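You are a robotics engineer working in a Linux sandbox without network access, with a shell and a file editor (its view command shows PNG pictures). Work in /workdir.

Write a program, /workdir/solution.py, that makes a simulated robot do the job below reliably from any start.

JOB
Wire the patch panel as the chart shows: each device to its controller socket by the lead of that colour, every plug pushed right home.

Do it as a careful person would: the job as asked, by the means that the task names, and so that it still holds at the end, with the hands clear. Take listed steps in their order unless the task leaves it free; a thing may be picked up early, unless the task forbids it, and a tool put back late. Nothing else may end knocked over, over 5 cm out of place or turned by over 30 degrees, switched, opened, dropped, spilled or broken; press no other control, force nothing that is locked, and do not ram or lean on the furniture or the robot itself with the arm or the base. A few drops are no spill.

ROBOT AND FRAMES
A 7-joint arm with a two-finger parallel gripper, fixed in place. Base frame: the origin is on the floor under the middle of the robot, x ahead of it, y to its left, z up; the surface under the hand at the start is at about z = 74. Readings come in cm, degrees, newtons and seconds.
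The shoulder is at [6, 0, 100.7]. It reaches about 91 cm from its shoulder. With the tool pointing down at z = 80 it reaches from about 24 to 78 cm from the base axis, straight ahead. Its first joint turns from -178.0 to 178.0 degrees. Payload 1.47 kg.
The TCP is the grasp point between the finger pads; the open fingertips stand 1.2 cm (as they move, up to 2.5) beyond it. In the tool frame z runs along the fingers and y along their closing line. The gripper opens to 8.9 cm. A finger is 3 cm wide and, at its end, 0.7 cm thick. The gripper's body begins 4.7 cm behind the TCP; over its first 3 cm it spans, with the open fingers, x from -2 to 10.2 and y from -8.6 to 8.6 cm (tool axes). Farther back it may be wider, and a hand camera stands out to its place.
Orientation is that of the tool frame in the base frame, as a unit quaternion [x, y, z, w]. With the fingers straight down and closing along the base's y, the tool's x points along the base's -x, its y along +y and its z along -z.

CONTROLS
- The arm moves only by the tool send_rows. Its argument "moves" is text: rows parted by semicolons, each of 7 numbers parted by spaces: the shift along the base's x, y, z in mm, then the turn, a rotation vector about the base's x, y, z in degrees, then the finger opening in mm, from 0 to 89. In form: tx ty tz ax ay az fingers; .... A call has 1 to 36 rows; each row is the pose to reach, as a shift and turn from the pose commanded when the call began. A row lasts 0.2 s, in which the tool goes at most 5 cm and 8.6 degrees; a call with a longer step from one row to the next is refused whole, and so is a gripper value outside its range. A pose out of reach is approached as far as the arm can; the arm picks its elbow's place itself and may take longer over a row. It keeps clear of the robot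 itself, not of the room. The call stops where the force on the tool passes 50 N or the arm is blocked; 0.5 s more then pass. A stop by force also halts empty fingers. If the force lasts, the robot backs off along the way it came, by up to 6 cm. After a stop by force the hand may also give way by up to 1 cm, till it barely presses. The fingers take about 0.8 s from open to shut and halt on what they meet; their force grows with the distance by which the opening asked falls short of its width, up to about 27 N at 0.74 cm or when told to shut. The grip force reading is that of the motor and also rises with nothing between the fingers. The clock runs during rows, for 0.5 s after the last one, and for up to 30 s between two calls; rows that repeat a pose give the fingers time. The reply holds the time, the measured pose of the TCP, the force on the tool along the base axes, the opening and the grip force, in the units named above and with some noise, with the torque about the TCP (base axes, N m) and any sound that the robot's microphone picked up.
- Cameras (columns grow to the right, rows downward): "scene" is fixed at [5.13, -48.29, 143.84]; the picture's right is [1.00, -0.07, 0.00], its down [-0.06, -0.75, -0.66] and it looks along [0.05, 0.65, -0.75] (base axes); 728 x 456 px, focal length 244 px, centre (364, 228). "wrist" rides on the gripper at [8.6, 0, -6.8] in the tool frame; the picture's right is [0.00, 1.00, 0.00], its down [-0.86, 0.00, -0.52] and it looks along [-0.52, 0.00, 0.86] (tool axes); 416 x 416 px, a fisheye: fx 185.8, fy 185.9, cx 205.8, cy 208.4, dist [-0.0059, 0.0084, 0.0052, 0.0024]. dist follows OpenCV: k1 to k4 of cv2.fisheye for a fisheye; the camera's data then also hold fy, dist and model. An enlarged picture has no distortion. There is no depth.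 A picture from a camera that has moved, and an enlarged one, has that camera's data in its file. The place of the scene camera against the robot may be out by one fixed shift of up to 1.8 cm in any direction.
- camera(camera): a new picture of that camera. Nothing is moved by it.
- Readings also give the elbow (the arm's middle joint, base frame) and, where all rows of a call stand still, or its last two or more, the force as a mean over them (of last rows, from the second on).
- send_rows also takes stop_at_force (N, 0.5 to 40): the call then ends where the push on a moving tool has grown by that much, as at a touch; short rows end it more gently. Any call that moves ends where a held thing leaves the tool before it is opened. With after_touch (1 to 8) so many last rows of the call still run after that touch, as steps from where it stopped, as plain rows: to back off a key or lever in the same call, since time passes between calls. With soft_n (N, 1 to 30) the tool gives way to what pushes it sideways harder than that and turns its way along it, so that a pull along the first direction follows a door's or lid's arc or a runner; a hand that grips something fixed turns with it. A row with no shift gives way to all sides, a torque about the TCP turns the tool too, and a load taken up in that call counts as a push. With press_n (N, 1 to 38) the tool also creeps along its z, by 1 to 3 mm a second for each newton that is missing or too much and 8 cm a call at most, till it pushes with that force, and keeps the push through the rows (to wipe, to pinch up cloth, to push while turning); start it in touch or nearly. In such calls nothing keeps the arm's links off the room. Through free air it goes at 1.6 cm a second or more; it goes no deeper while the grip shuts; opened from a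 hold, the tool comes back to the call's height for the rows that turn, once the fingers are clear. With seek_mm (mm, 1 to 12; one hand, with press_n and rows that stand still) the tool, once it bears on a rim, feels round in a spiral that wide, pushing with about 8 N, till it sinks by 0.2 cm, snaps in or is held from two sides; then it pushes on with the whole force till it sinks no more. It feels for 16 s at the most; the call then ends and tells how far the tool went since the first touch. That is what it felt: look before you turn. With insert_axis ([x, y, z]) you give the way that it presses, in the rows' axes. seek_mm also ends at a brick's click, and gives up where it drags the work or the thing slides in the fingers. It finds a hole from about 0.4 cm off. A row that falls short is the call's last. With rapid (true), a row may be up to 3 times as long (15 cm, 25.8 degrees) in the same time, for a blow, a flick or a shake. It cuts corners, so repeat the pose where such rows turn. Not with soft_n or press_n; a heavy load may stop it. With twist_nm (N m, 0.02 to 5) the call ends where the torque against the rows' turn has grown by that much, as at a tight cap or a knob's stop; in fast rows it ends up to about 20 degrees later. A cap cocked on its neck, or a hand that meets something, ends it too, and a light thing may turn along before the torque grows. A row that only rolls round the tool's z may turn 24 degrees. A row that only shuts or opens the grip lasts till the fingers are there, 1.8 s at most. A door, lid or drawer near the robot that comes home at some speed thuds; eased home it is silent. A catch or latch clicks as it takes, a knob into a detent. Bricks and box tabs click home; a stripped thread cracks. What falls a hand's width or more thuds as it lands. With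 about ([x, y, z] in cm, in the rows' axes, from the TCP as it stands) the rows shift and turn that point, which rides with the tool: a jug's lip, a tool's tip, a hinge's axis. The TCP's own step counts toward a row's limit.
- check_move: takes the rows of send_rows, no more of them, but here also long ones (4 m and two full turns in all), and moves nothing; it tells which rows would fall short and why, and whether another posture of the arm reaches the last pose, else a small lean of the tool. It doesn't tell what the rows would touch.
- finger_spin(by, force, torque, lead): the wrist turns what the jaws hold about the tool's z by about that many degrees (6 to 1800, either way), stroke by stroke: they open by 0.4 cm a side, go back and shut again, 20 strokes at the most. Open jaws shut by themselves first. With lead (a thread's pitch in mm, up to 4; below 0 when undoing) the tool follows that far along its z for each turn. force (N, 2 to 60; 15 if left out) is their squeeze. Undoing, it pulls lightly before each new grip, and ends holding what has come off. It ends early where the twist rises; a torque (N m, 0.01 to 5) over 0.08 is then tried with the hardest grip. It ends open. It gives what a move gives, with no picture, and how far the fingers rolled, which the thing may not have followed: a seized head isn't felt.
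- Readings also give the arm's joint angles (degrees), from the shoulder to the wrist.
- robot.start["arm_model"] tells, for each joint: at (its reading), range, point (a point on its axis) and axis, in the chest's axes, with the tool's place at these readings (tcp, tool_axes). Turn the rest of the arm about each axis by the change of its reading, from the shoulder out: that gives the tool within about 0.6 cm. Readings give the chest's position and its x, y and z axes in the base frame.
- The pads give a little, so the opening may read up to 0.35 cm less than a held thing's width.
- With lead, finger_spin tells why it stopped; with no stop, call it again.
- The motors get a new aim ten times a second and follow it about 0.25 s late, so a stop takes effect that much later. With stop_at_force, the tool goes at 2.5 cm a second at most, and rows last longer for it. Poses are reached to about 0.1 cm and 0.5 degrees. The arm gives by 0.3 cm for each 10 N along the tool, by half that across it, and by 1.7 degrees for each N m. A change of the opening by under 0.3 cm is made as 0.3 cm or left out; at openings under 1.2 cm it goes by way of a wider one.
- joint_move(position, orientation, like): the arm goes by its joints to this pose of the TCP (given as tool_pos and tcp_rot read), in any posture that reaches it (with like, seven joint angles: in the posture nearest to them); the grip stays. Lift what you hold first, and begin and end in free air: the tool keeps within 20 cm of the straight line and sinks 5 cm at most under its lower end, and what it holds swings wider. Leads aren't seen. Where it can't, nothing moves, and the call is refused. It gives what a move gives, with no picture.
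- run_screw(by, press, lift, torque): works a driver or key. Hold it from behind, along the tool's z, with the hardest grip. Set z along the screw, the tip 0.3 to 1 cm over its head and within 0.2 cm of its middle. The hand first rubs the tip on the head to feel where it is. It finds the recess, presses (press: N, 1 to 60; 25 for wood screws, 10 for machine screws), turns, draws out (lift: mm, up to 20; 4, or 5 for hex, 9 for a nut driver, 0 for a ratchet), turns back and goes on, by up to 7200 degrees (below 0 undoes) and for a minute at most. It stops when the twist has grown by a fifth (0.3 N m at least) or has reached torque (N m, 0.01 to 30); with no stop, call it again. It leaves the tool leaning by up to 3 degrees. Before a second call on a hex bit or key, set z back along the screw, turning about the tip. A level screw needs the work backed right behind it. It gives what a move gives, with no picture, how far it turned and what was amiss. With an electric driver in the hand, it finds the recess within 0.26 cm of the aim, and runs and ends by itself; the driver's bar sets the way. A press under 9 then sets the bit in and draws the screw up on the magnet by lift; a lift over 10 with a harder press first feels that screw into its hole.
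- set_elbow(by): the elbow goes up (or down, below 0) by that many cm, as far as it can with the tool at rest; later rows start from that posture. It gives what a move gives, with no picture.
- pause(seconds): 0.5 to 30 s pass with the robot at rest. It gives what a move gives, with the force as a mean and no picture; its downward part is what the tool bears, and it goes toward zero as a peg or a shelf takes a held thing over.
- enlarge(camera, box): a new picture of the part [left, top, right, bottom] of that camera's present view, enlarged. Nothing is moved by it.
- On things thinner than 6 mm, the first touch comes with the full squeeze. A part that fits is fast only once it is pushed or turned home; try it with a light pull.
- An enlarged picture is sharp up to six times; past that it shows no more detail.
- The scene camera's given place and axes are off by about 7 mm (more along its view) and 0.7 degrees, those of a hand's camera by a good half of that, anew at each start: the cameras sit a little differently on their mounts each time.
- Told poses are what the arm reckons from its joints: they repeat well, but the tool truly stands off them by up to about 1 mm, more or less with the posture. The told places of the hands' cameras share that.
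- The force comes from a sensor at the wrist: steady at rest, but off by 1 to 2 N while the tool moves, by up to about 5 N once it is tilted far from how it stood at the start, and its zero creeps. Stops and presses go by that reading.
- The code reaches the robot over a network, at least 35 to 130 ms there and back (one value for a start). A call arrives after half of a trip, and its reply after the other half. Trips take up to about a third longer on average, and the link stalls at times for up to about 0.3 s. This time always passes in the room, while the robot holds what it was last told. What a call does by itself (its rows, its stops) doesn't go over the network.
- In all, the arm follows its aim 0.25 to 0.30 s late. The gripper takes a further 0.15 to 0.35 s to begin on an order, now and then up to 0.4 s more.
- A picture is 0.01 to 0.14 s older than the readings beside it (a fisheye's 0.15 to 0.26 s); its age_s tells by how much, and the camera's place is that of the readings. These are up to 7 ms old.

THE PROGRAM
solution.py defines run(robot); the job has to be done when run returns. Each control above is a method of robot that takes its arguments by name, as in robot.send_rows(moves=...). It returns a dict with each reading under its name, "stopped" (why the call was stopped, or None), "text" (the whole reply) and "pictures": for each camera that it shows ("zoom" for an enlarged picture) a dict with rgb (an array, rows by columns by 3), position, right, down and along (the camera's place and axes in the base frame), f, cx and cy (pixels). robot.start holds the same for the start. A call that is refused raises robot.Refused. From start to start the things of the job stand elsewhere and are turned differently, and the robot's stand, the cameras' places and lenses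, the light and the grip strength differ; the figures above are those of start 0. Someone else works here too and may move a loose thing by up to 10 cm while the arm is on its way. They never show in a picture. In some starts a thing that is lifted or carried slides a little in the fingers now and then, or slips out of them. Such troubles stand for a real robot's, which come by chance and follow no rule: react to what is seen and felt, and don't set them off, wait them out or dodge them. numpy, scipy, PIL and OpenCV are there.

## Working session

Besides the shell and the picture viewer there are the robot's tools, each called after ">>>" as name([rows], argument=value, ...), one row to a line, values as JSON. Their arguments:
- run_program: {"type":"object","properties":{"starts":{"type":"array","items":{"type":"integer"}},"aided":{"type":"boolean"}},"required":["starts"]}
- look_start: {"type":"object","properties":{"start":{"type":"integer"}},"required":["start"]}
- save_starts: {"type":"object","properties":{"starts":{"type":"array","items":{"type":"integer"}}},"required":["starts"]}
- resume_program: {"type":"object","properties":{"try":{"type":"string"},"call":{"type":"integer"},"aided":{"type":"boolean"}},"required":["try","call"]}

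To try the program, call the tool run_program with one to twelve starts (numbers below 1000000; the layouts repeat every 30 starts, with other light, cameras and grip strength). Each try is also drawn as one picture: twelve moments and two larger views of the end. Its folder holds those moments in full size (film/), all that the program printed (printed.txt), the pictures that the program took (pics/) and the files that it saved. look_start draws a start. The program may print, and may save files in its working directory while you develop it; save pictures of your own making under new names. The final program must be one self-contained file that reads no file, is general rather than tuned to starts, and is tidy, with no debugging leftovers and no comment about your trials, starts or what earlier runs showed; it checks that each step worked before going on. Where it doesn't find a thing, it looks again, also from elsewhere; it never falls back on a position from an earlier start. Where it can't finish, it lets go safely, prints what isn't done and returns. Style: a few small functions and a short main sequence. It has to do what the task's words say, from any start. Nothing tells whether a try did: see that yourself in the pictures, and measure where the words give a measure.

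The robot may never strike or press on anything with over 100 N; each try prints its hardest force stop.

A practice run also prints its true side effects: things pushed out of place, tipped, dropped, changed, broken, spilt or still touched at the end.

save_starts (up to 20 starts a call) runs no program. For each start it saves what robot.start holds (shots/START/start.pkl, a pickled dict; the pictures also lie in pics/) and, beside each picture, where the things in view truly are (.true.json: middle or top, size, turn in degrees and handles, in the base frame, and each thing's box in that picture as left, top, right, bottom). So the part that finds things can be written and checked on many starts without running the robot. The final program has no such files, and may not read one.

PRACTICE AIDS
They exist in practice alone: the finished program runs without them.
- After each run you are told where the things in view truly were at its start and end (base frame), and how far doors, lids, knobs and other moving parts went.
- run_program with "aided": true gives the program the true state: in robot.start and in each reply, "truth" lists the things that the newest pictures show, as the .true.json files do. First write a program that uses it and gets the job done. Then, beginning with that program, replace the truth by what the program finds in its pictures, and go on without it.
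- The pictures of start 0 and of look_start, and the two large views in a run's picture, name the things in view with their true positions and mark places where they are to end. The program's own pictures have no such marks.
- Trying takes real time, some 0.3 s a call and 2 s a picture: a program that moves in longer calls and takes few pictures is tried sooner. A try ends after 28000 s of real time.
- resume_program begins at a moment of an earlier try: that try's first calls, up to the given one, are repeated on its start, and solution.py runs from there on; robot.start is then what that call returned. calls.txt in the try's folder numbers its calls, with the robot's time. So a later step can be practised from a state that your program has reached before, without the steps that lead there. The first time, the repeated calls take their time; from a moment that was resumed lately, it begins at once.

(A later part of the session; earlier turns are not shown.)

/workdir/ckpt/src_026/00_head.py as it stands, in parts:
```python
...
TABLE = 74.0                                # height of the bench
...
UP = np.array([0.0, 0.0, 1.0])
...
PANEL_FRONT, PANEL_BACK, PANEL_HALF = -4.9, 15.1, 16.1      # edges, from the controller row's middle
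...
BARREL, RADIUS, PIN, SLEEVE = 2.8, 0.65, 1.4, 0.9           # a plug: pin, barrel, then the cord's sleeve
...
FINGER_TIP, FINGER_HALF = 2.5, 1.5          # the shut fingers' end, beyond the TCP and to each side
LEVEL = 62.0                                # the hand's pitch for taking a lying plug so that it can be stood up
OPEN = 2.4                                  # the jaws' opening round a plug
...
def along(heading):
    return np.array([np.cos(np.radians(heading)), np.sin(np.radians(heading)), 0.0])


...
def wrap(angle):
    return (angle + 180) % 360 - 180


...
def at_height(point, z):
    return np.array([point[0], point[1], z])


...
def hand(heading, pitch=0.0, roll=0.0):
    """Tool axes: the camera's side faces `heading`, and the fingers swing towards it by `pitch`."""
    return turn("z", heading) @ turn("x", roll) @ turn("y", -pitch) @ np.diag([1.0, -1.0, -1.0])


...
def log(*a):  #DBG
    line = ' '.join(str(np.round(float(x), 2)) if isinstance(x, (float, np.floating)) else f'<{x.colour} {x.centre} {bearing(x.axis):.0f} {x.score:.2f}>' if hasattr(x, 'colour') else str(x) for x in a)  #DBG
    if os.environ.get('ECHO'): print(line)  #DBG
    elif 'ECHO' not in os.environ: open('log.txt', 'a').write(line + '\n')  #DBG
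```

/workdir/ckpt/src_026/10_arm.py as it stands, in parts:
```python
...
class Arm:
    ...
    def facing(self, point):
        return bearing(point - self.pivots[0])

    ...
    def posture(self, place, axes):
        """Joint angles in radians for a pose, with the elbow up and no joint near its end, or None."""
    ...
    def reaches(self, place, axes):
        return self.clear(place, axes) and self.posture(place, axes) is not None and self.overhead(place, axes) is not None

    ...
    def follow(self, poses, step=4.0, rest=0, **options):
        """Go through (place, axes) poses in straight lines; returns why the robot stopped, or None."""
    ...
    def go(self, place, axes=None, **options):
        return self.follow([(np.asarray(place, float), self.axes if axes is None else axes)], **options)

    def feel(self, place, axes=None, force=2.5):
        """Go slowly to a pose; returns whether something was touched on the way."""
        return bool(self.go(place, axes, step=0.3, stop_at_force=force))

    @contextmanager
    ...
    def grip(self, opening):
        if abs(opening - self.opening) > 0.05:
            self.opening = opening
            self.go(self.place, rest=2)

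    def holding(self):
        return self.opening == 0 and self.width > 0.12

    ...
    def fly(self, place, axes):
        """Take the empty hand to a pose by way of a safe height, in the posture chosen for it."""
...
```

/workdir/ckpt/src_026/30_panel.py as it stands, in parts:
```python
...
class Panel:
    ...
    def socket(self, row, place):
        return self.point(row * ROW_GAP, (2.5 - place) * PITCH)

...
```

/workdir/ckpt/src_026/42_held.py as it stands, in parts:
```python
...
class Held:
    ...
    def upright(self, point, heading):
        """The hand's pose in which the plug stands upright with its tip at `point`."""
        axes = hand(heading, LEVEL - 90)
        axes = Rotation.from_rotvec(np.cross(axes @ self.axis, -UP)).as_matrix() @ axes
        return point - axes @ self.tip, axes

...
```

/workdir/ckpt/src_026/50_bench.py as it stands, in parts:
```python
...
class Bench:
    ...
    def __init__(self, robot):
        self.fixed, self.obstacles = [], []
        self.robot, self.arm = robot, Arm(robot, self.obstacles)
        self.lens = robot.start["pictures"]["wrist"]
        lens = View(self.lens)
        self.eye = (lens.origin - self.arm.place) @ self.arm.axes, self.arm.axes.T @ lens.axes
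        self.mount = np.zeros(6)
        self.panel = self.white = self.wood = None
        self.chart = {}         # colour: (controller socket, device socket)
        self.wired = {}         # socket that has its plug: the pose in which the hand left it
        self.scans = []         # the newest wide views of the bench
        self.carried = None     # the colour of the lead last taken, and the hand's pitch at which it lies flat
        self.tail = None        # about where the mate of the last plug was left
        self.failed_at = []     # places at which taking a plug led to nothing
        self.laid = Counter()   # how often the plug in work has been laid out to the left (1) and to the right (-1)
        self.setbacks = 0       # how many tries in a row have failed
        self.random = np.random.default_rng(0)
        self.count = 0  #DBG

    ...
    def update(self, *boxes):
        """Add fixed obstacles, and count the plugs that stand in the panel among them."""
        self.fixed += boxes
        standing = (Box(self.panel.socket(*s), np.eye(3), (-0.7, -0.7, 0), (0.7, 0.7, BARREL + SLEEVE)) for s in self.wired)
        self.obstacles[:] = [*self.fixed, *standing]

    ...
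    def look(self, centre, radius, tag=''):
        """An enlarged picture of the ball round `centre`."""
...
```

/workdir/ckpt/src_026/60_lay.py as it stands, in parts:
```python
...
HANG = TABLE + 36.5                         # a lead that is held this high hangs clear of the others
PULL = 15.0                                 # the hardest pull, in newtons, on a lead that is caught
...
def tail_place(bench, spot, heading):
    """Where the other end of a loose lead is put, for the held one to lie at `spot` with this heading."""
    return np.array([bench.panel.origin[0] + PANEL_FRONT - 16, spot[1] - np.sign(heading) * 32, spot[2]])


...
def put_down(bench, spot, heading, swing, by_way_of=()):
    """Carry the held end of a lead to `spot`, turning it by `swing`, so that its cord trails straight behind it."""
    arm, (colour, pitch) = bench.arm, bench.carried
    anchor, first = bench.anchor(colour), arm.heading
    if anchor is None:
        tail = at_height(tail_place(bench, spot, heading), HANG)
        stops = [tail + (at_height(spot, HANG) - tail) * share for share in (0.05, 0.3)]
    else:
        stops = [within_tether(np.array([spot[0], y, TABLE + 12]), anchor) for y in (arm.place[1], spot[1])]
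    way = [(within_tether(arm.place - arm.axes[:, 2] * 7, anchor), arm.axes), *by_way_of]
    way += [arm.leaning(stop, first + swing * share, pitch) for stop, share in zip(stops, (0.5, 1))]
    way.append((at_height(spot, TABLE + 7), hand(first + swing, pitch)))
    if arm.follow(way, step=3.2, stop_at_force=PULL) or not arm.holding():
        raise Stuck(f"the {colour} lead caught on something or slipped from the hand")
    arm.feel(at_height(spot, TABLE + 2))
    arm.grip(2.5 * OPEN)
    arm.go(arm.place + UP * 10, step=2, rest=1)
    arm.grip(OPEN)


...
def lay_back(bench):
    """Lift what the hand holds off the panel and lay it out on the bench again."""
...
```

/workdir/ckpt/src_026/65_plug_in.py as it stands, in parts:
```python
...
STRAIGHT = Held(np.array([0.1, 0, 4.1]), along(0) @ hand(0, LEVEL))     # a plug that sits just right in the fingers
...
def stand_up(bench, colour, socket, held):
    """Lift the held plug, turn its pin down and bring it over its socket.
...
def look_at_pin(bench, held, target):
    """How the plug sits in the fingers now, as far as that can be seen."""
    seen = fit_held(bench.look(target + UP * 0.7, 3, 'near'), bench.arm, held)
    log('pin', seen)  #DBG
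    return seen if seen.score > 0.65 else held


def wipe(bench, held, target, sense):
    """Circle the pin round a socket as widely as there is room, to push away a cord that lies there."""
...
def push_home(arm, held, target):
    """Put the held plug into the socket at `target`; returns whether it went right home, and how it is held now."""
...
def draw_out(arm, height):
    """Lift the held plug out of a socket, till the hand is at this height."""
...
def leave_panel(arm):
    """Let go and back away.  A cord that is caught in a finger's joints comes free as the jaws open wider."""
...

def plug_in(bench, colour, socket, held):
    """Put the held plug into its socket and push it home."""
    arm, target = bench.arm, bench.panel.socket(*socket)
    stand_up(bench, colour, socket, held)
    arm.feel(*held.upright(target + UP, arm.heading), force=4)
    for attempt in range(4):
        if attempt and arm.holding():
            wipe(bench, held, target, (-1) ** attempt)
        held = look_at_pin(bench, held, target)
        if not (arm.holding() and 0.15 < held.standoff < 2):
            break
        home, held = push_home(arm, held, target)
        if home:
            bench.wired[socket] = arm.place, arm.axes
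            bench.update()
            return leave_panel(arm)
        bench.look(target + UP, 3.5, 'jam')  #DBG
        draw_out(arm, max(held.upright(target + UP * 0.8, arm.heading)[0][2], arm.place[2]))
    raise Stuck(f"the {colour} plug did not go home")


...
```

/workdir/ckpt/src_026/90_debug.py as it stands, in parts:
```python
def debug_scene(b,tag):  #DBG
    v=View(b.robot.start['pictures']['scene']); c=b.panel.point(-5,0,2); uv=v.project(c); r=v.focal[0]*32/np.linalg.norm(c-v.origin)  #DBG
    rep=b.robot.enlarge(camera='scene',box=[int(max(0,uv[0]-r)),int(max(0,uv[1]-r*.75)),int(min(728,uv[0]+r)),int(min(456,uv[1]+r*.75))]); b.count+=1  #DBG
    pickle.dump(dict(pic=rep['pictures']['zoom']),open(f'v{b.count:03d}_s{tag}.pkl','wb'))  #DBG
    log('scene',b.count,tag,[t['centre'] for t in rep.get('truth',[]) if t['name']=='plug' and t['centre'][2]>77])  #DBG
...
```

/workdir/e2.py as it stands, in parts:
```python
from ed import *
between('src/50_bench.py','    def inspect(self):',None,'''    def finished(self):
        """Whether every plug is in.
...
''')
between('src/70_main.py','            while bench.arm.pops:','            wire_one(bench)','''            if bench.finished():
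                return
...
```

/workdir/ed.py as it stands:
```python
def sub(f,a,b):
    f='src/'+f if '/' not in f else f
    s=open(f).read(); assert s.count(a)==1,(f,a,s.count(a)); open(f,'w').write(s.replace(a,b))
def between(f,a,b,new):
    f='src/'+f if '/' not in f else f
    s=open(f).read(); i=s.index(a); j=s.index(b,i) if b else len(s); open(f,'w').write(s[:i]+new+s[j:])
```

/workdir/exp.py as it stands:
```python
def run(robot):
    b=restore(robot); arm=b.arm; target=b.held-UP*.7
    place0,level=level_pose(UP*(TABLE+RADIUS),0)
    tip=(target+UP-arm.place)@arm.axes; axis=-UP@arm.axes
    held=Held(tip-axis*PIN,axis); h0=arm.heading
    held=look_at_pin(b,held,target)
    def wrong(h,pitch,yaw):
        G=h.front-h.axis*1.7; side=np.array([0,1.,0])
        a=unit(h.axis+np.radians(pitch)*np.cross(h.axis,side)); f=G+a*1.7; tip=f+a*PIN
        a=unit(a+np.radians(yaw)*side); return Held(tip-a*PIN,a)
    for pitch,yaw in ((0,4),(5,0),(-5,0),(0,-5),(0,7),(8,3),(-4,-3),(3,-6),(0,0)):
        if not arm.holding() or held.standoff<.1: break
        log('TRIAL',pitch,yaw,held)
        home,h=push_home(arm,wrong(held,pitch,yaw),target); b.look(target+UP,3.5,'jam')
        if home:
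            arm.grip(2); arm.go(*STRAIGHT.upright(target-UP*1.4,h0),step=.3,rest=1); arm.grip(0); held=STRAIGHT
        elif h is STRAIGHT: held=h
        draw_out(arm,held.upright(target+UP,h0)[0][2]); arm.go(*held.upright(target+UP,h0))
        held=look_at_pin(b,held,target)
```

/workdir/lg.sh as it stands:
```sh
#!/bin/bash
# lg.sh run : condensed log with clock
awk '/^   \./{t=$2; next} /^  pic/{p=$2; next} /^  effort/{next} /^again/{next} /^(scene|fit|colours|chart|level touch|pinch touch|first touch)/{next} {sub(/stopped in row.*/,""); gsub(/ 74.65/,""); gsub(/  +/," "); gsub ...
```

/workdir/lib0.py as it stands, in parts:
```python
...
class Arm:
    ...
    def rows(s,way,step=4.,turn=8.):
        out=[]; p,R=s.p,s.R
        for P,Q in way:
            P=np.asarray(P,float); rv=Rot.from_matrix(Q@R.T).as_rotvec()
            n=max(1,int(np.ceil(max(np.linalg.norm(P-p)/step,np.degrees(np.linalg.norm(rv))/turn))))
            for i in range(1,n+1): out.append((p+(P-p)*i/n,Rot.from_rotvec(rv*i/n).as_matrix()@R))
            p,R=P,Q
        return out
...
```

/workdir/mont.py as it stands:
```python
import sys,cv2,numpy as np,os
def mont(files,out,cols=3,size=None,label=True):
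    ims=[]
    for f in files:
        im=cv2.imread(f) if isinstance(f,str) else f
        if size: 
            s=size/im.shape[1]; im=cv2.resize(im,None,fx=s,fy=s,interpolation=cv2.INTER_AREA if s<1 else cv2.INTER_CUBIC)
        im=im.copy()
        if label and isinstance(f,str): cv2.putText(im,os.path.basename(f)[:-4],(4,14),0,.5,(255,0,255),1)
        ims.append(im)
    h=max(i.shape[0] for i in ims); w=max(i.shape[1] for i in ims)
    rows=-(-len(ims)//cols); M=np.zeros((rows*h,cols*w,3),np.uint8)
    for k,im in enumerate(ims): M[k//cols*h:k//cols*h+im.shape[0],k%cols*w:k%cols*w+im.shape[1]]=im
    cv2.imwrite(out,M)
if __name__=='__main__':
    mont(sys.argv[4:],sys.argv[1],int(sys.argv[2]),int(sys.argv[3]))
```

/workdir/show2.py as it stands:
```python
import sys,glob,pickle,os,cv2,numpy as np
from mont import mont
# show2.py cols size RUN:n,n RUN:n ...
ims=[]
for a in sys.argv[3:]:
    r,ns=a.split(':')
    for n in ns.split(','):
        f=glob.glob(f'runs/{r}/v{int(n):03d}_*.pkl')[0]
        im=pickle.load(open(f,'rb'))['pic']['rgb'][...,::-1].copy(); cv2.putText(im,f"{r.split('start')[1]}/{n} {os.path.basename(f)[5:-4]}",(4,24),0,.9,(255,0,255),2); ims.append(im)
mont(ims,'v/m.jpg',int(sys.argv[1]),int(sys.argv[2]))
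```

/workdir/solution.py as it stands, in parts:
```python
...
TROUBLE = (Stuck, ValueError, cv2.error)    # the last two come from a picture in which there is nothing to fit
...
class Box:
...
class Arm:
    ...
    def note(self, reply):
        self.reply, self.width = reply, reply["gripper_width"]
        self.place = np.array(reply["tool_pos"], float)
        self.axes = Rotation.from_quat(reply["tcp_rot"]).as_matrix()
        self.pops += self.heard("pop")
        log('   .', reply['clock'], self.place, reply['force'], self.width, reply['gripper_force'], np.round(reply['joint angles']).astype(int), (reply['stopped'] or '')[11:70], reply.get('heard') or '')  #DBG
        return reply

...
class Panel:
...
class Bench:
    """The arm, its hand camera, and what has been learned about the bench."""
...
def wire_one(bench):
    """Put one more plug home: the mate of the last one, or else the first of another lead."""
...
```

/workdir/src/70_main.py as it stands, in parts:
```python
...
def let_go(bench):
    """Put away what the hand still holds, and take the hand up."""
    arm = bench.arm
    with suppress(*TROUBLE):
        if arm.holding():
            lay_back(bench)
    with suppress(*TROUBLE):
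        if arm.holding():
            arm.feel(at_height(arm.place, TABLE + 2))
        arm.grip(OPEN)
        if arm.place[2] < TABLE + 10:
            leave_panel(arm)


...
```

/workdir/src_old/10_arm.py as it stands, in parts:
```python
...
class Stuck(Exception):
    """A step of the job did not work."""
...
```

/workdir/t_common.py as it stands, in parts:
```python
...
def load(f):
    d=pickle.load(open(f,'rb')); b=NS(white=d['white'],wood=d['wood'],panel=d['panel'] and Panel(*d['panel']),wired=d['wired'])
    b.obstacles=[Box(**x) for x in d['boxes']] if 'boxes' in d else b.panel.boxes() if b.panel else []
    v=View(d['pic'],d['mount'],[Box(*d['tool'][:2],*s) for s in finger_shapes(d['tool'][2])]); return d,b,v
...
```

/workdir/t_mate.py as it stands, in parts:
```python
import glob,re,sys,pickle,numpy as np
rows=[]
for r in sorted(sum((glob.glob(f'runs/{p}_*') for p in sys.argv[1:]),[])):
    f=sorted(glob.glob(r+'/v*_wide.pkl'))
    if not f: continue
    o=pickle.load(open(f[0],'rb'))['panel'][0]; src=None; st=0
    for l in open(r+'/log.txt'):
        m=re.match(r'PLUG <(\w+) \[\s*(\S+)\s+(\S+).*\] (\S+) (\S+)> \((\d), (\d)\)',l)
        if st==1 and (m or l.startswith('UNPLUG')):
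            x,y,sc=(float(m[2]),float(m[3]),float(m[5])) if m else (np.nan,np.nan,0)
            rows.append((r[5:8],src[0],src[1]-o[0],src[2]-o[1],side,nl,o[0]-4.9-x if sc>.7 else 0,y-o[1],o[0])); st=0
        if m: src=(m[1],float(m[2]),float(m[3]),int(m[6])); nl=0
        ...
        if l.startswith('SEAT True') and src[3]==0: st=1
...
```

View /workdir/v/m.jpg

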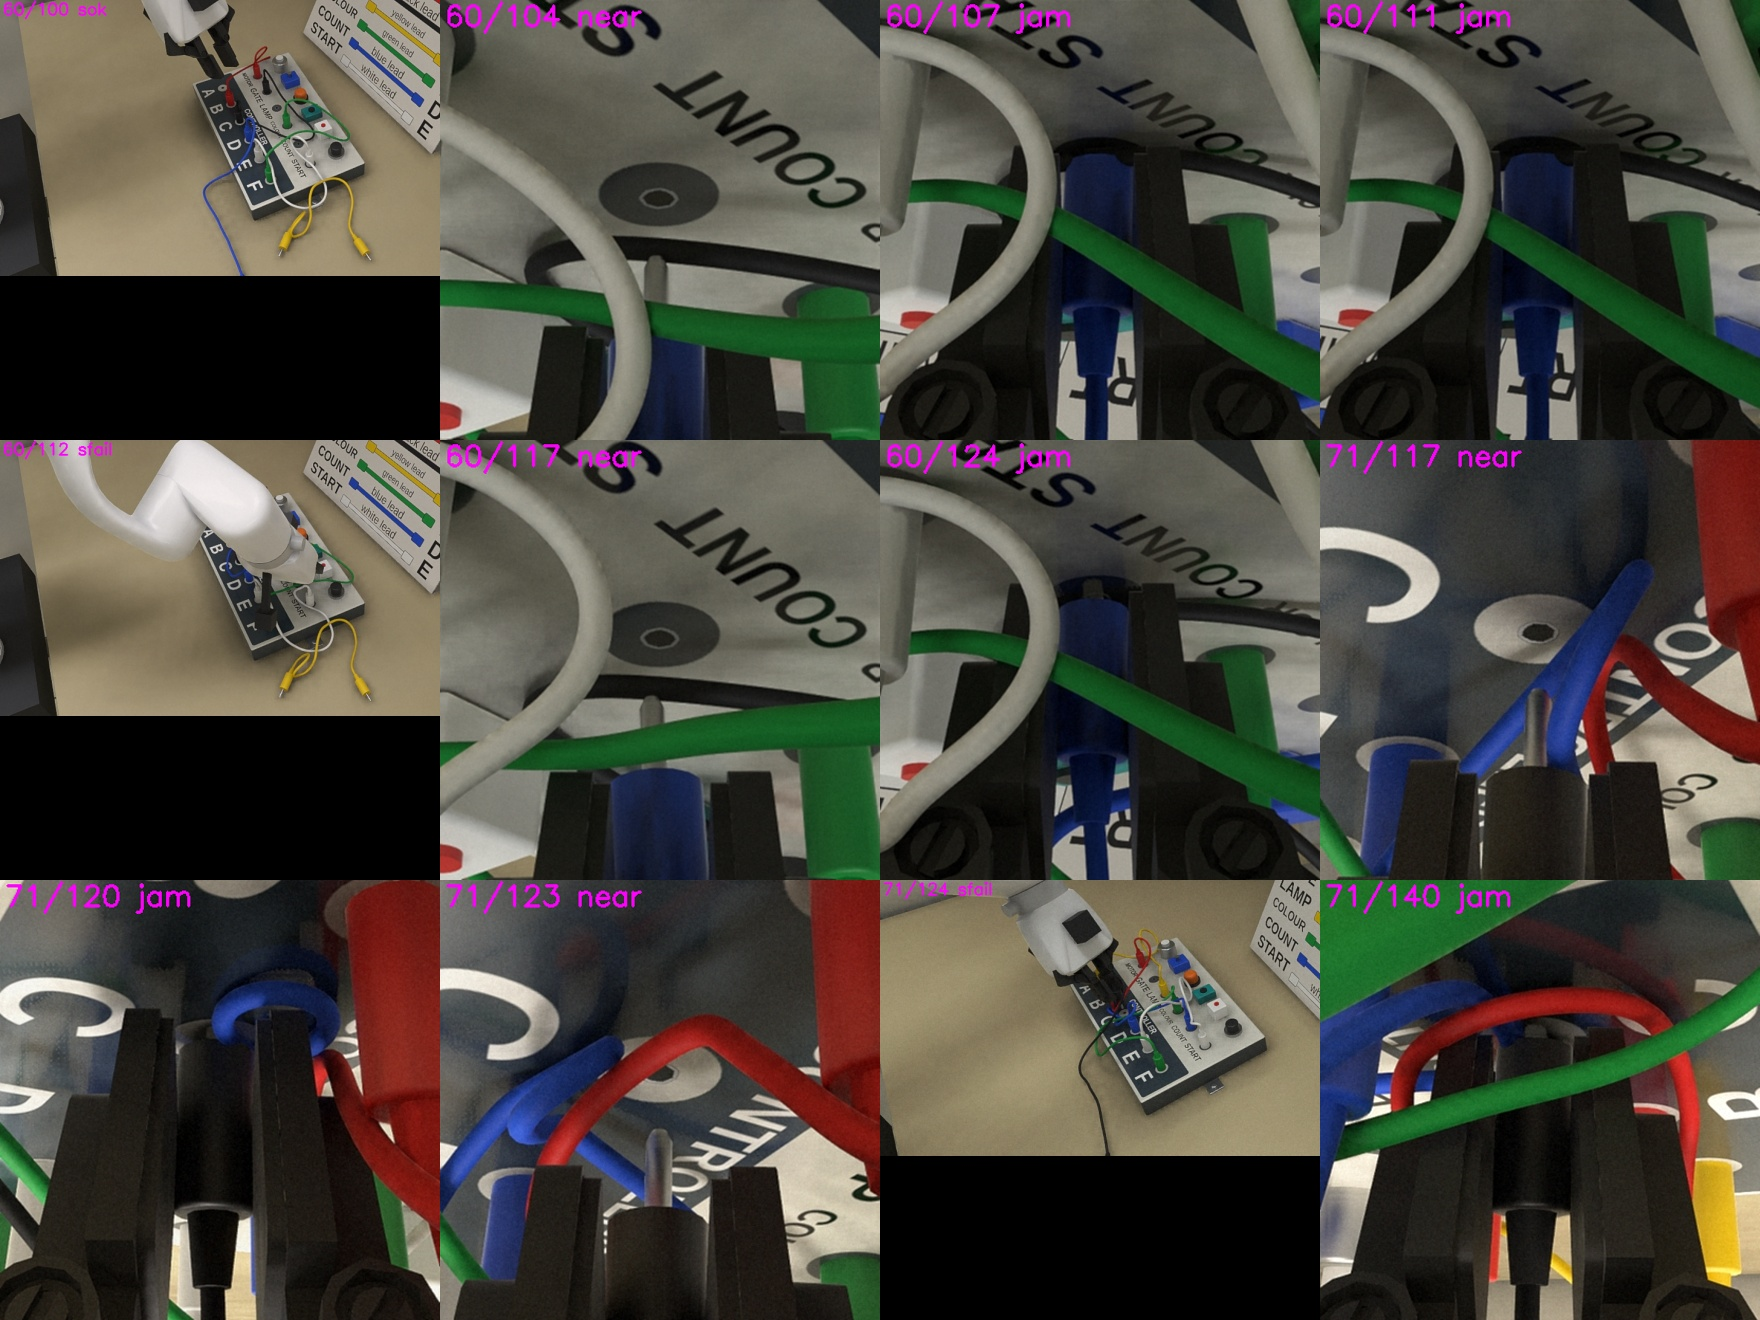

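```bash
cd /workdir && grep -n -E '^   \.' runs/026_start60/log.txt | grep -iE 'force on|50 N|passed' | head -5; grep -h -E '^   \.' runs/026_start*/log.txt | sed -E 's/.*\] //' | sed -E 's/[0-9.]+/#/g' | sort | uniq -c | sort -rn | head -12
```

```text
79:   . 63.1 [ 40.26 -40.3   76.49] [-0.2, 0.1, 0.7] 2.08 0.0 [-48  28  -2 115   2  37 -19] row 9: the force on the tool changed by as much as was aske 
85:   . 105.5 [33.87  9.88 76.63] [-0.9, 0.5, 3.1] 1.27 27.7 [-42 -13  69 163  30  24  66] row 17: the force on the tool changed by as much as was ask 
100:   . 122.7 [34.54  7.85 76.5 ] [0.1, -0.9, -1.1] 2.37 0.2 [ -20   25    3  138   47   72 -165] row 8: the force on the tool changed by as much as was aske 
157:   . 181.9 [ 39.89 -18.04  76.54] [-0.1, -0.1, 0.6] 2.08 0.0 [-27   8  -1 147   0  25  77] row 9: the force on the tool changed by as much as was aske 
162:   . 199.2 [ 33.99 -26.08  76.59] [-0.1, 0.4, 0.4] 1.27 28.2 [-34   8  -9 147   3  25  72] row 17: the force on the tool changed by as much as was ask 
  10908  
    293 row #: the force on the tool changed by as much as was aske 
    173  snap
    150 row #: the force on the tool changed by as much as was ask 
     36  pop
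      1 row #: the force on the tool passed its limit at # N (the  
      1  thud
```

```bash
cd /workdir && n=$(grep -n 'passed its limit' runs/026_start60/log.txt | cut -d: -f1); sed -n "$((n-10)),$((n+5))p" runs/026_start60/log.txt | cut -c1-170; grep -l thud runs/026*/log.txt; grep -h -B4 -A2 thud runs/026*/log.txt | cut -c1-160; echo; grep -h -B1 -E '^(pinch|level) touch' runs/026_*/log.txt | grep -E '^   \.' | sed -E 's/.*\[([-0-9. ,]+)\] [0-9.]+ [0-9.]+ \[.*/\1/' | awk -F, '{print int($3/5)*5}' | sort -n | uniq -c
```

```text
   . 2303.7 [ 50.   -34.42  99.89] [-1.3, 0.2, -0.2] 2.12 0.0 [-30   5  -8 110   1  50  -1]  
   . 2305.4 [34.24 -3.54 93.99] [-1.8, 0.3, -0.2] 2.12 0.0 [ -8 -36   1 154   0  63 -27]  
   . 2306.8 [34.25 -3.59 86.52] [-1.3, 0.1, -0.3] 2.12 0.0 [ -8 -29   1 162   0  47 -27]  
  pic 150 close [145, 125, 266, 247]
again <blue [34.28 -3.58 74.65] -160 0.94> -> <blue [34.29 -3.56 74.65] -160 0.88>
   . 2308.2 [34.39 -3.56 79.76] [-1.3, -0.2, -0.6] 2.12 0.1 [ -8 -15   1 166   0  30 -27]  
  pic 151 close [156, 174, 254, 272]
again <blue [34.29 -3.56 74.65] -160 0.88> -> <blue [34.29 -3.5  74.65] -160 0.89>
pinch [20.  0.  0.] [0.08 0.06 0.12 0.07 0.13 0.05 0.13 0.   0.1  0.  ]
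   . 2309.5 [31.44 -4.47 78.57] [-1.4, -0.2, -0.5] 2.12 0.1 [ -9 -19  -1 172  -1  27 -29]  
   . 2311.9 [31.43 -4.53 76.5 ] [-2.8, -0.7, 5.6] 2.12 0.1 [ -9 -12  -1 172  -1  21 -29] row 9: the force on the tool passed its limit at 50 N (the  
pinch touch [-0.04 -0.02  0.  ]
   . 2312.7 [31.43 -4.5  76.63] [-1.4, 0.0, -0.2] 2.12 0.1 [ -9 -13  -1 172  -1  21 -29]  
   . 2314.5 [31.43 -4.5  76.62] [-1.4, -0.1, -0.3] 0.33 24.6 [ -9 -13  -1 172  -1  21 -29]  
   . 2334.9 [ 30.91 -18.53 110.49] [-1.2, 0.0, -0.5] 0.33 24.6 [-35 -32  -1 123   0  88  32]  
   . 2350.4 [30.91  3.89 80.98] [-1.4, -0.3, -0.3] 0.33 24.9 [-16 -30  31 171  24  38  60]  
runs/026_start72/log.txt
scene 266 fail []
place [ 34.14 -18.2   74.65] -112.0 2.64 20
   . 3231.7 [ 31.78  10.59 114.59] [6.8, -5.9, -11.1] 1.27 28.0 [-10 -39  19 118  12  99  79] row 4: the force on the tool changed by as much as was aske 
   . 3233.7 [ 31.71  10.8  113.25] [3.0, -2.0, -4.5] 1.27 28.4 [ -9 -40  19 121  12  97  79] row 7: the force on the tool changed by as much as was aske 
   . 3235.8 [ 31.67  10.79 113.26] [1.0, 0.0, -1.0] 2.37 0.1 [ -9 -40  19 121  12  97  79]  thud
   . 3237.7 [51.91 11.84 93.97] [1.1, 0.1, -0.7] 2.37 0.1 [ 26  12   1 108 -27  76 127]  
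   . 3238.9 [51.96 11.85 91.41] [0.9, -0.3, -0.6] 2.37 0.0 [ 26  14   0 110 -28  72 129]  

    280 0
      1 5
```

```bash
cd /workdir && python t_mate.py 022 026 | grep -vE "'(red|green|blue|yellow)'"; cat >> t_mate.py <<'E'
if len(sys.argv)>2 and __import__('os').environ.get('V'):
    for r in sorted(rows,key=lambda r:r[6])[:22]: print(r[0],r[1],np.round(r[2:]))
E
V=1 python t_mate.py 022 026 | tail -22
```

```text
(False, 'black') 11 [ 4.  7.  9. 10. 11. 20.] 1
(False, 'front') 13 [ 4. 10. 11. 11. 12. 23.] 1
(False, 'relaid') 3 [ 0.  2.  5.  9. 10. 11.] 1
(False, 'same side') 55 [ 0.  6.  8. 11. 15. 21.] 3
(False, 'white') 12 [ 0.  4.  7. 10. 17. 23.] 2
(True, 'black') 13 [ 0.  1.  5.  6. 11. 15.] 3
(True, 'front') 17 [ 8.  8.  9. 12. 15. 18.] 0
(True, 'relaid') 4 [ 0.  3.  7. 10. 11. 14.] 1
(True, 'same side') 55 [-4.  0.  3.  7.  9. 19.] 15
(True, 'white') 15 [ 0.  0.  3.  8. 11. 19.] 4
026 blue [ -8. -22.   1.   1.  -4. -20.  52.]
022 white [-5. 21. -1.  1.  0. -3. 52.]
022 red [-13.  31.  -1.   0.   0.  nan  52.]
026 white [ 4. 24. -1.  1.  0. nan 52.]
026 white [-7. 22. -1.  1.  0. -4. 57.]
026 black [ -5. -39.   1.   1.   0.  nan  57.]
026 black [-18.  17.   1.   0.   0.  -9.  57.]
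026 white [-5. 21. -1.  1.  0. nan 52.]
026 white [-4. 22. -1.  1.  0. -5. 52.]
026 red [ 1. 32. -1.  1.  0. 30. 57.]
022 red [-2. 31. -1.  1.  1. 31. 52.]
026 blue [  8. -33.   1.   1.   2. -26.  52.]
026 red [ 6. 30. -1.  1.  2. 27. 52.]
026 red [ 6. 33. -1.  1.  3. 31. 52.]
026 blue [ -1. -29.   1.   1.   3. -26.  52.]
026 red [ 0. 30. -1.  1.  3. 30. 52.]
026 black [  9. -37.   1.   1.   3. -22.  52.]
026 blue [ -9. -33.   1.   1.   3.  -3.  52.]
026 green [ 8. 44. -1.  1.  3. 10. 52.]
022 black [  7. -38.   1.   1.   4. -22.  52.]
022 white [-12.  12.  -1.   1.   4.  15.  52.]
026 yellow [ -1. -21.   1.   1.   4. -12.  52.]
```

```bash
cd /workdir && cat ed.py && cat > e1.py <<'E'
from ed import sub, between
sub('src/10_arm.py','''        """Go slowly to a pose; returns whether something was touched on the way."""
        return bool(self.go(place, axes, step=0.3, stop_at_force=force))
''','''        """Go slowly to a pose, and creep over the last bit; returns whether something was touched on the way."""
        way, axes = place - self.place, self.axes if axes is None else axes
        shares = np.linspace(0.8, 0, 7) / max(np.linalg.norm(way), 0.8)
        return bool(self.follow([(place - way * share, axes) for share in shares], step=0.3, stop_at_force=force))
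''')
sub('src/50_bench.py','the pose in which the hand left it','the heading of the hand that put it in')
sub('src/60_lay.py','''        tail = at_height(tail_place(bench, spot, heading), HANG)
        stops = [tail + (at_height(spot, HANG) - tail) * share for share in (0.05, 0.3)]
''','''        tail = at_height(tail_place(bench, spot, heading), HANG)
        run = at_height(spot, HANG) - tail
        lifted = (tail + (UP * 6 - run / 4) * share for share in (1, 0.5))
        stops = [next((top for top in lifted if arm.posture(top, hand(first + swing / 2)) is not None), tail), tail + 0.3 * run]
''')
between('src/65_plug_in.py','def plug_in(bench','\n\n\ndef zzz' if 0 else None,'') if 0 else None
s=open('src/65_plug_in.py').read()
s=s[:s.index('def plug_in(bench')]+'''def clear_socket(bench, socket):
    """Take up the cords that lie over a socket, and tow them away from both rows."""
    arm, target = bench.arm, bench.panel.socket(*socket)
    away = along(bench.panel.yaw) * (2 * socket[0] - 1)
    outward = Rotation.from_rotvec(np.cross(away, UP) * 0.4).as_matrix()
    low, end = target + UP * FINGER_TIP, target + away * 9 + UP * 8.5
    for line in bench.panel.yaw + np.array([90, 150, 30, 110]):
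        hands = (hand(heading) for heading in (line, line - 180) if abs(wrap(arm.facing(target) - heading)) < 165)
        axes = next((axes for axes in hands if arm.reaches(low + UP, axes) and arm.reaches(end, outward @ axes)), None)
        if axes is None:
            continue
        arm.grip(3)
        arm.fly(low + UP * 8, axes)
        arm.feel(low - UP * 0.4, force=5)
        log('CLEAR', line, arm.place - low)  #DBG
        arm.go(arm.place + UP * 0.25)
        arm.grip(0)
        bench.look(target + UP, 4, 'grab')  #DBG
        if arm.holding():
            arm.follow([(low + UP * 3, axes), (end, outward @ axes)], step=0.3, stop_at_force=4)
            log('TOWED', arm.width, arm.place - end, arm.reply['force'])  #DBG
            debug_scene(bench, 'tow')  #DBG
        leave_panel(arm)


def plug_in(bench, colour, socket, held):
    """Put the held plug into its socket and push it home; if cords keep it out, put it down and clear them away."""
    arm, target = bench.arm, bench.panel.socket(*socket)
    stand_up(bench, colour, socket, held)
    arm.feel(*held.upright(target + UP, arm.heading), force=4)
    for attempt in range(4):
        if attempt and arm.holding():
            wipe(bench, held, target, (-1) ** attempt)
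        held = look_at_pin(bench, held, target)
        if not (arm.holding() and 0.15 < held.standoff < 2):
            raise Stuck(f"the {colour} plug slipped in the fingers")
        home, held = push_home(arm, held, target)
        if home:
            bench.wired[socket] = arm.heading
            bench.update()
            return leave_panel(arm)
        bench.look(target + UP, 3.5, 'jam')  #DBG
        draw_out(arm, max(held.upright(target + UP * 0.8, arm.heading)[0][2], arm.place[2]))
    if arm.holding():
        lay_back(bench)
        clear_socket(bench, socket)
    raise Stuck(f"the {colour} plug did not go home")


def unplug(bench, colour, socket):
    """Draw a plug out of its socket and lay its lead out afresh."""
    arm = bench.arm
    arm.grip(OPEN)
    for heading in bench.wired[socket] * np.array([1, -1, 1.2, -1.2]):
        place, axes = STRAIGHT.upright(bench.panel.socket(*socket) - UP * PIN, heading)
        arm.fly(place - axes[:, 2] * 6, axes)
        arm.feel(place, force=6)
        arm.grip(0)
        log('UNPLUG', socket, arm.place - place, arm.width)  #DBG
        if abs(arm.width - 2 * RADIUS) < 0.1 and arm.place[2] < place[2] + 1:
            bench.carried = colour, LEVEL
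            del bench.wired[socket]
            bench.update()
            draw_out(arm, place[2] + PIN + 1.5)
            return lay_back(bench)
        leave_panel(arm)
    raise Stuck(f"the {colour} plug could not be drawn out")


'''
open('src/65_plug_in.py','w').write(s)
sub('src/70_main.py','''        if arm.holding():
            arm.feel(at_height(arm.place, TABLE + 2))
''','''        if arm.holding():       # the lead is caught, so it is set down close in front of the panel
            near = [min(arm.place[0], bench.panel.origin[0] + PANEL_FRONT - 8), arm.place[1]]
            for height in (max(arm.place[2] - 10, TABLE + 12), TABLE + 8):
                arm.go(at_height(near, height), step=2, stop_at_force=PULL)
            arm.feel(at_height(arm.place, TABLE + 2))
''')
E
python e1.py && ./build.sh && cat t_common.py | head -30
```

```text
def sub(f,a,b):
    f='src/'+f if '/' not in f else f
    s=open(f).read(); assert s.count(a)==1,(f,a,s.count(a)); open(f,'w').write(s.replace(a,b))
def between(f,a,b,new):
    f='src/'+f if '/' not in f else f
    s=open(f).read(); i=s.index(a); j=s.index(b,i) if b else len(s); open(f,'w').write(s[:i]+new+s[j:])
1500 solution.py
import os,glob,warnings; os.environ.setdefault('ECHO','1'); warnings.simplefilter('ignore')
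for f in sorted(glob.glob('src/*.py')): exec(open(f).read())
from types import SimpleNamespace as NS
from mont import mont
def load(f):
    d=pickle.load(open(f,'rb')); b=NS(white=d['white'],wood=d['wood'],panel=d['panel'] and Panel(*d['panel']),wired=d['wired'])
    b.obstacles=[Box(**x) for x in d['boxes']] if 'boxes' in d else b.panel.boxes() if b.panel else []
    v=View(d['pic'],d['mount'],[Box(*d['tool'][:2],*s) for s in finger_shapes(d['tool'][2])]); return d,b,v
def patch_of(f):
    d,b,v=load(f); c=at_height(d['centre'],TABLE+RADIUS); r=d['radius']; return d,b,v,Patch(v,grid(c,r*1.15,max(.06,r/170)),b)
```

```bash
cd /workdir && python - <<'E'
from ed import sub
sub('65_plug_in.py','arm.follow([(low + UP * 3, axes), (end','arm.follow([(arm.place + UP * 3, axes), (end')
E
cat > mkexp.py <<'E'
# mkexp.py exp.py RUN:PIC ... : solution.py = src + restore() from the state nearest in time + experiment
import sys,glob,pickle,base64,re,zlib,numpy as np
exp=sys.argv[1]; states=[]
for a in sys.argv[2:]:
    run,n=a.split(':')
    f=glob.glob(f'runs/{run}/v{int(n):03d}_*.pkl')[0]; d=pickle.load(open(f,'rb')); d.pop('truth',None)
    st=pickle.load(open(f'runs/{run}/start.pkl','rb'))
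    st={k:v for k,v in st.items() if k not in('truth',)}
    for p in st['pictures'].values(): p['rgb']=np.zeros_like(p['rgb'])
    d['pic']=None; states.append((st,d))
    print(run,'clock',d['clock'],d['tool'][0],d['wired'],[l[:50] for l in open(f'runs/{run}/calls.txt') if abs(float(l.split()[1])-d['clock'])<0.3])
blob=base64.b64encode(zlib.compress(pickle.dumps(states))).decode()
src=''.join(open(f).read() for f in sorted(glob.glob('src/*.py')))
src+=f'''
def restore(robot):
    import base64,zlib
    st,d=min(pickle.loads(zlib.decompress(base64.b64decode("{blob}"))),key=lambda s:abs(s[1]['clock']-robot.start['clock']))
    class R:
        start=st
        def __getattr__(s,k): return getattr(robot,k)
    b=Bench(R()); b.mount=d['mount']; b.panel=Panel(*d['panel']); b.white=d['white']; b.wood=d['wood']; b.wired=dict.fromkeys(d['wired'],118.)
    b.chart={{'red':((0,1),(1,0)),'black':((0,2),(1,1)),'yellow':((0,0),(1,2)),'green':((0,5),(1,3)),'blue':((0,3),(1,4)),'white':((0,4),(1,5))}}
    b.update(*[Box(**x) for x in d["boxes"][:5]])
    b.arm.note(robot.start)
    b.arm.opening=0 if b.arm.reply['gripper_force']>15 else OPEN
    b.held=d['centre']; return b
'''
open('solution.py','w').write(src+open(exp).read()); compile(open('solution.py').read(),'s','exec')
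E
cat > exp_clear.py <<'E'
def run(robot):
    b=restore(robot); arm=b.arm
    colour,socket=('blue',(1,4)) if (0,2) in b.wired else ('black',(0,2))
    b.tail=np.array([35.,0,75]); b.carried=colour,LEVEL
    draw_out(arm, STRAIGHT.upright(b.panel.socket(*socket)+UP*.8,arm.heading)[0][2])
    lay_back(b); debug_scene(b,'laid')
    clear_socket(b,socket); debug_scene(b,'cleared'); b.setbacks=1
    try: wire_one(b)
    except TROUBLE as e: print('stopped',e)
    print(sorted(b.wired), arm.pops); debug_scene(b,'after')
E
python mkexp.py exp_clear.py 026_start60:111 026_start71:122
```

```text
026_start60 clock 1499.8 [ 57.55 -13.57  80.86] {(0, 1), (0, 4), (1, 5), (1, 1), (0, 3), (0, 2), (0, 5), (1, 0), (1, 3)} ['831 1499.8 s send_rows\n', '832 1499.8 s enlarge\n']
026_start71 clock 1653.5 [50.97 14.15 80.7 ] {(0, 1), (1, 2), (0, 4), (0, 0), (1, 5), (0, 3), (1, 4), (0, 5), (1, 0), (1, 3)} ['833 1653.5 s send_rows\n', '834 1653.6 s enlarge\n']
```

>>> resume_program(try="026_start60", call=831)

```text
start 60: the program ran to its end; ended at 1749 s after 122 calls; force stops 0; side effects: none; picture: runs/027_start60/film.png
truly, at the start (base frame, cm): patch lead middle [52.1, 28.0, 74.2]; plug middle [42.2, 27.7, 74.6], turned -106.0 degrees; plug middle [41.1, 23.9, 74.6], turned -106.0 degrees; patch lead middle [50.5, 19.7, 74.2]; plug middle [42.6, 17.1, 74.6], turned -102.0 degrees; plug middle [41.7, 13.2, 74.6], turned -102.0 degrees; patch lead middle [66.9, 19.2, 74.2]; plug middle [56.5, 23.1, 74.6], turned -102.0 degrees; plug middle [55.7, 19.2, 74.6], turned -102.0 degrees; patch lead middle [67.8, -25.4, 75.3]; plug middle [61.3, -25.7, 74.6], turned -59.0 degrees; plug middle [62.9, -29.4, 74.6], turned -64.0 degrees; patch lead middle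 [57.5, -27.6, 74.3]; plug middle [46.6, -31.7, 74.6], turned -59.0 degrees; plug middle [48.6, -35.2, 74.6], turned -59.0 degrees; patch lead middle [48.5, -47.8, 74.2]
truly, at the end (base frame, cm): patch lead middle [61.6, -12.9, 80.1]; plug middle [58.8, -7.4, 78.5], turned -134.0 degrees; plug middle [51.8, -17.0, 78.5], turned -20.0 degrees; patch lead middle [59.2, 8.6, 79.6]; plug middle [58.8, 7.0, 78.5], turned -147.0 degrees; plug middle [51.8, 2.2, 78.5], turned -73.0 degrees; patch lead middle [55.5, -19.0, 78.8]; plug middle [51.8, -12.2, 78.5], turned 38.0 degrees; plug middle [58.8, -17.0, 78.5], turned 88.0 degrees; patch lead middle [57.3, -25.3, 76.0]; plug middle [49.9, -27.1, 74.7], turned -47.0 degrees; plug middle [59.9, -33.2, 74.7], turned 0.0 degrees; patch lead middle [54.2, -7.1, 80.9]; plug middle [51.8, -7.4, 78.5], turned -148.0 degrees; plug middle [58.8, -12.2, 78.5], turned 23.0 degrees; patch lead middle [59.6, -5.9, 81.0]
[(0, 1), (0, 2), (0, 3), (0, 4), (0, 5), (1, 0), (1, 1), (1, 3), (1, 4), (1, 5)] 0
```

>>> resume_program(try="026_start71", call=833)

```text
start 71: the program ran to its end; ended at 1906 s after 112 calls; force stops 0; side effects: none; picture: runs/028_start71/film.png
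truly, at the start (base frame, cm): patch lead middle [68.8, 46.7, 74.2]; plug middle [59.5, 53.6, 74.6], turned -117.0 degrees; plug middle [57.7, 50.0, 74.6], turned -117.0 degrees; patch lead middle [53.7, 47.1, 74.2]; plug middle [41.9, 46.7, 74.6], turned -56.0 degrees; plug middle [44.1, 43.4, 74.6], turned -56.0 degrees; patch lead middle [55.1, 33.7, 74.2]; plug middle [43.5, 34.6, 74.6], turned -85.0 degrees; plug middle [43.8, 30.6, 74.6], turned -85.0 degrees; patch lead middle [55.6, -9.3, 74.3]; plug middle [43.9, -8.5, 74.6], turned -75.0 degrees; plug middle [44.9, -12.4, 74.6], turned -75.0 degrees; patch lead middle [62.5, -17.0, 74.2]; plug middle [50.9, -18.8, 74.6], turned -71.0 degrees; plug middle [52.2, -22.6, 74.6], turned -71.0 degrees; patch lead middle [51.1, -31.4, 74.2]
truly, at the end (base frame, cm): patch lead middle [50.9, 5.6, 80.5]; plug middle [51.8, -2.0, 78.5], turned -21.0 degrees; plug middle [58.8, 7.6, 78.5], turned -116.0 degrees; patch lead middle [51.9, 17.0, 81.4]; plug middle [58.8, 22.0, 78.5], turned 39.0 degrees; plug middle [51.8, 17.2, 78.5], turned -37.0 degrees; patch lead middle [58.6, 5.3, 80.9]; plug middle [58.8, -2.0, 78.5], turned -169.0 degrees; plug middle [51.8, 2.8, 78.5], turned -36.0 degrees; patch lead middle [58.9, 21.4, 80.9]; plug middle [58.8, 12.4, 78.5], turned -102.0 degrees; plug middle [51.8, 22.0, 78.5], turned 91.0 degrees; patch lead middle [51.8, 8.0, 80.4]; plug middle [51.8, 7.6, 78.5], turned -143.0 degrees; plug middle [58.8, 2.8, 78.5], turned 122.0 degrees; patch lead middle [42.4, 5.7, 77.6]
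[(0, 0), (0, 1), (0, 2), (0, 3), (0, 4), (0, 5), (1, 0), (1, 2), (1, 3), (1, 4), (1, 5)] 0
```

```bash
cd /workdir; for r in 027_start60 028_start71; do ./lg.sh $r | grep -v ' dab\| ready\| place'; ls runs/$r | grep pkl | tr '\n' ' '; done
```

```text
1561 p CLEAR 90.04 [0. 0.06 0.33]
1585 p2 CLEAR 150.04 [ 0.05 0.03 -0.02]
1595 p3 TOWED 0.23 [-4.1 0.05 -1.4 ] [-2.9, 2.4, -0.6]
1599 p3 SNAG 0 [0.04 0.07 1.63]
1621 p3 CLEAR 30.04 [-0.02 0.01 -0.02]
1635 p7 PLUG <blue [ 34.53 -26.67 ] -140 0.58> (1, 4)
1653 p10 pinch [-80. 0. 0.] [0. 0. 0. 0. 0. 0. 0. 0. 0. 0.]
1677 p11 SPRING -124.02 0 -124.02 -89.71
1689 p13 held 1.27 <off0.76 y-0.15 p2 w2 sc0.67>
1708 p14 pin <off0.63 y-0.17 p2 w2 sc0.79>
1740 p14 SEAT True 0.34:3 0.42:5 0.69:3 0.70:6 0.73:9 0.78:12 0.79:14 0.84:16 1.02:17r 1.45:13*r
v001_slaid.pkl v002_grab.pkl v003_grab.pkl v004_stow.pkl v005_grab.pkl v006_scleared.pkl v007_wide.pkl v008_close.pkl v009_close.pkl v010_close.pkl v011_close.pkl v012_close.pkl v013_held.pkl v014_near.pkl v015_safter.pkl 1742 p CLEAR 89.98 [0.09 0.02 0.74]
1766 p2 CLEAR 149.98 [0.09 0.02 0.43]
1780 p3 TOWED 0.35 [ 4.26 0.01 -1.08] [2.9, -1.2, 0.5]
1800 p3 CLEAR 29.98 [0.04 0.05 0.33]
1824 p5 CLEAR 109.98 [ 0.03 -0.02 0.31]
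1849 p10 PLUG <black [33.18 26.69] 130 0.96> (0, 2)
1862 p12 held 1.29 <off0.94 y-0.01 p6 w1 sc0.90>
1868 p13 pin <off0.82 y-0.04 p6 w1 sc0.81>
1896 p13 SEAT True 0.39:3 0.69:2 0.75:5 0.82:6 0.90:10 0.94:11 1.00:14 1.44:10*
v001_slaid.pkl v002_grab.pkl v003_grab.pkl v004_stow.pkl v005_grab.pkl v006_grab.pkl v007_scleared.pkl v008_wide.pkl v009_wide.pkl v010_wide.pkl v011_close.pkl v012_held.pkl v013_near.pkl v014_safter.pkl 
```

```bash
cd /workdir && python show2.py 4 440 027_start60:2,3,4,6,5,14 028_start71:2,3,4,5,6,13
```

```text
(no output)
```

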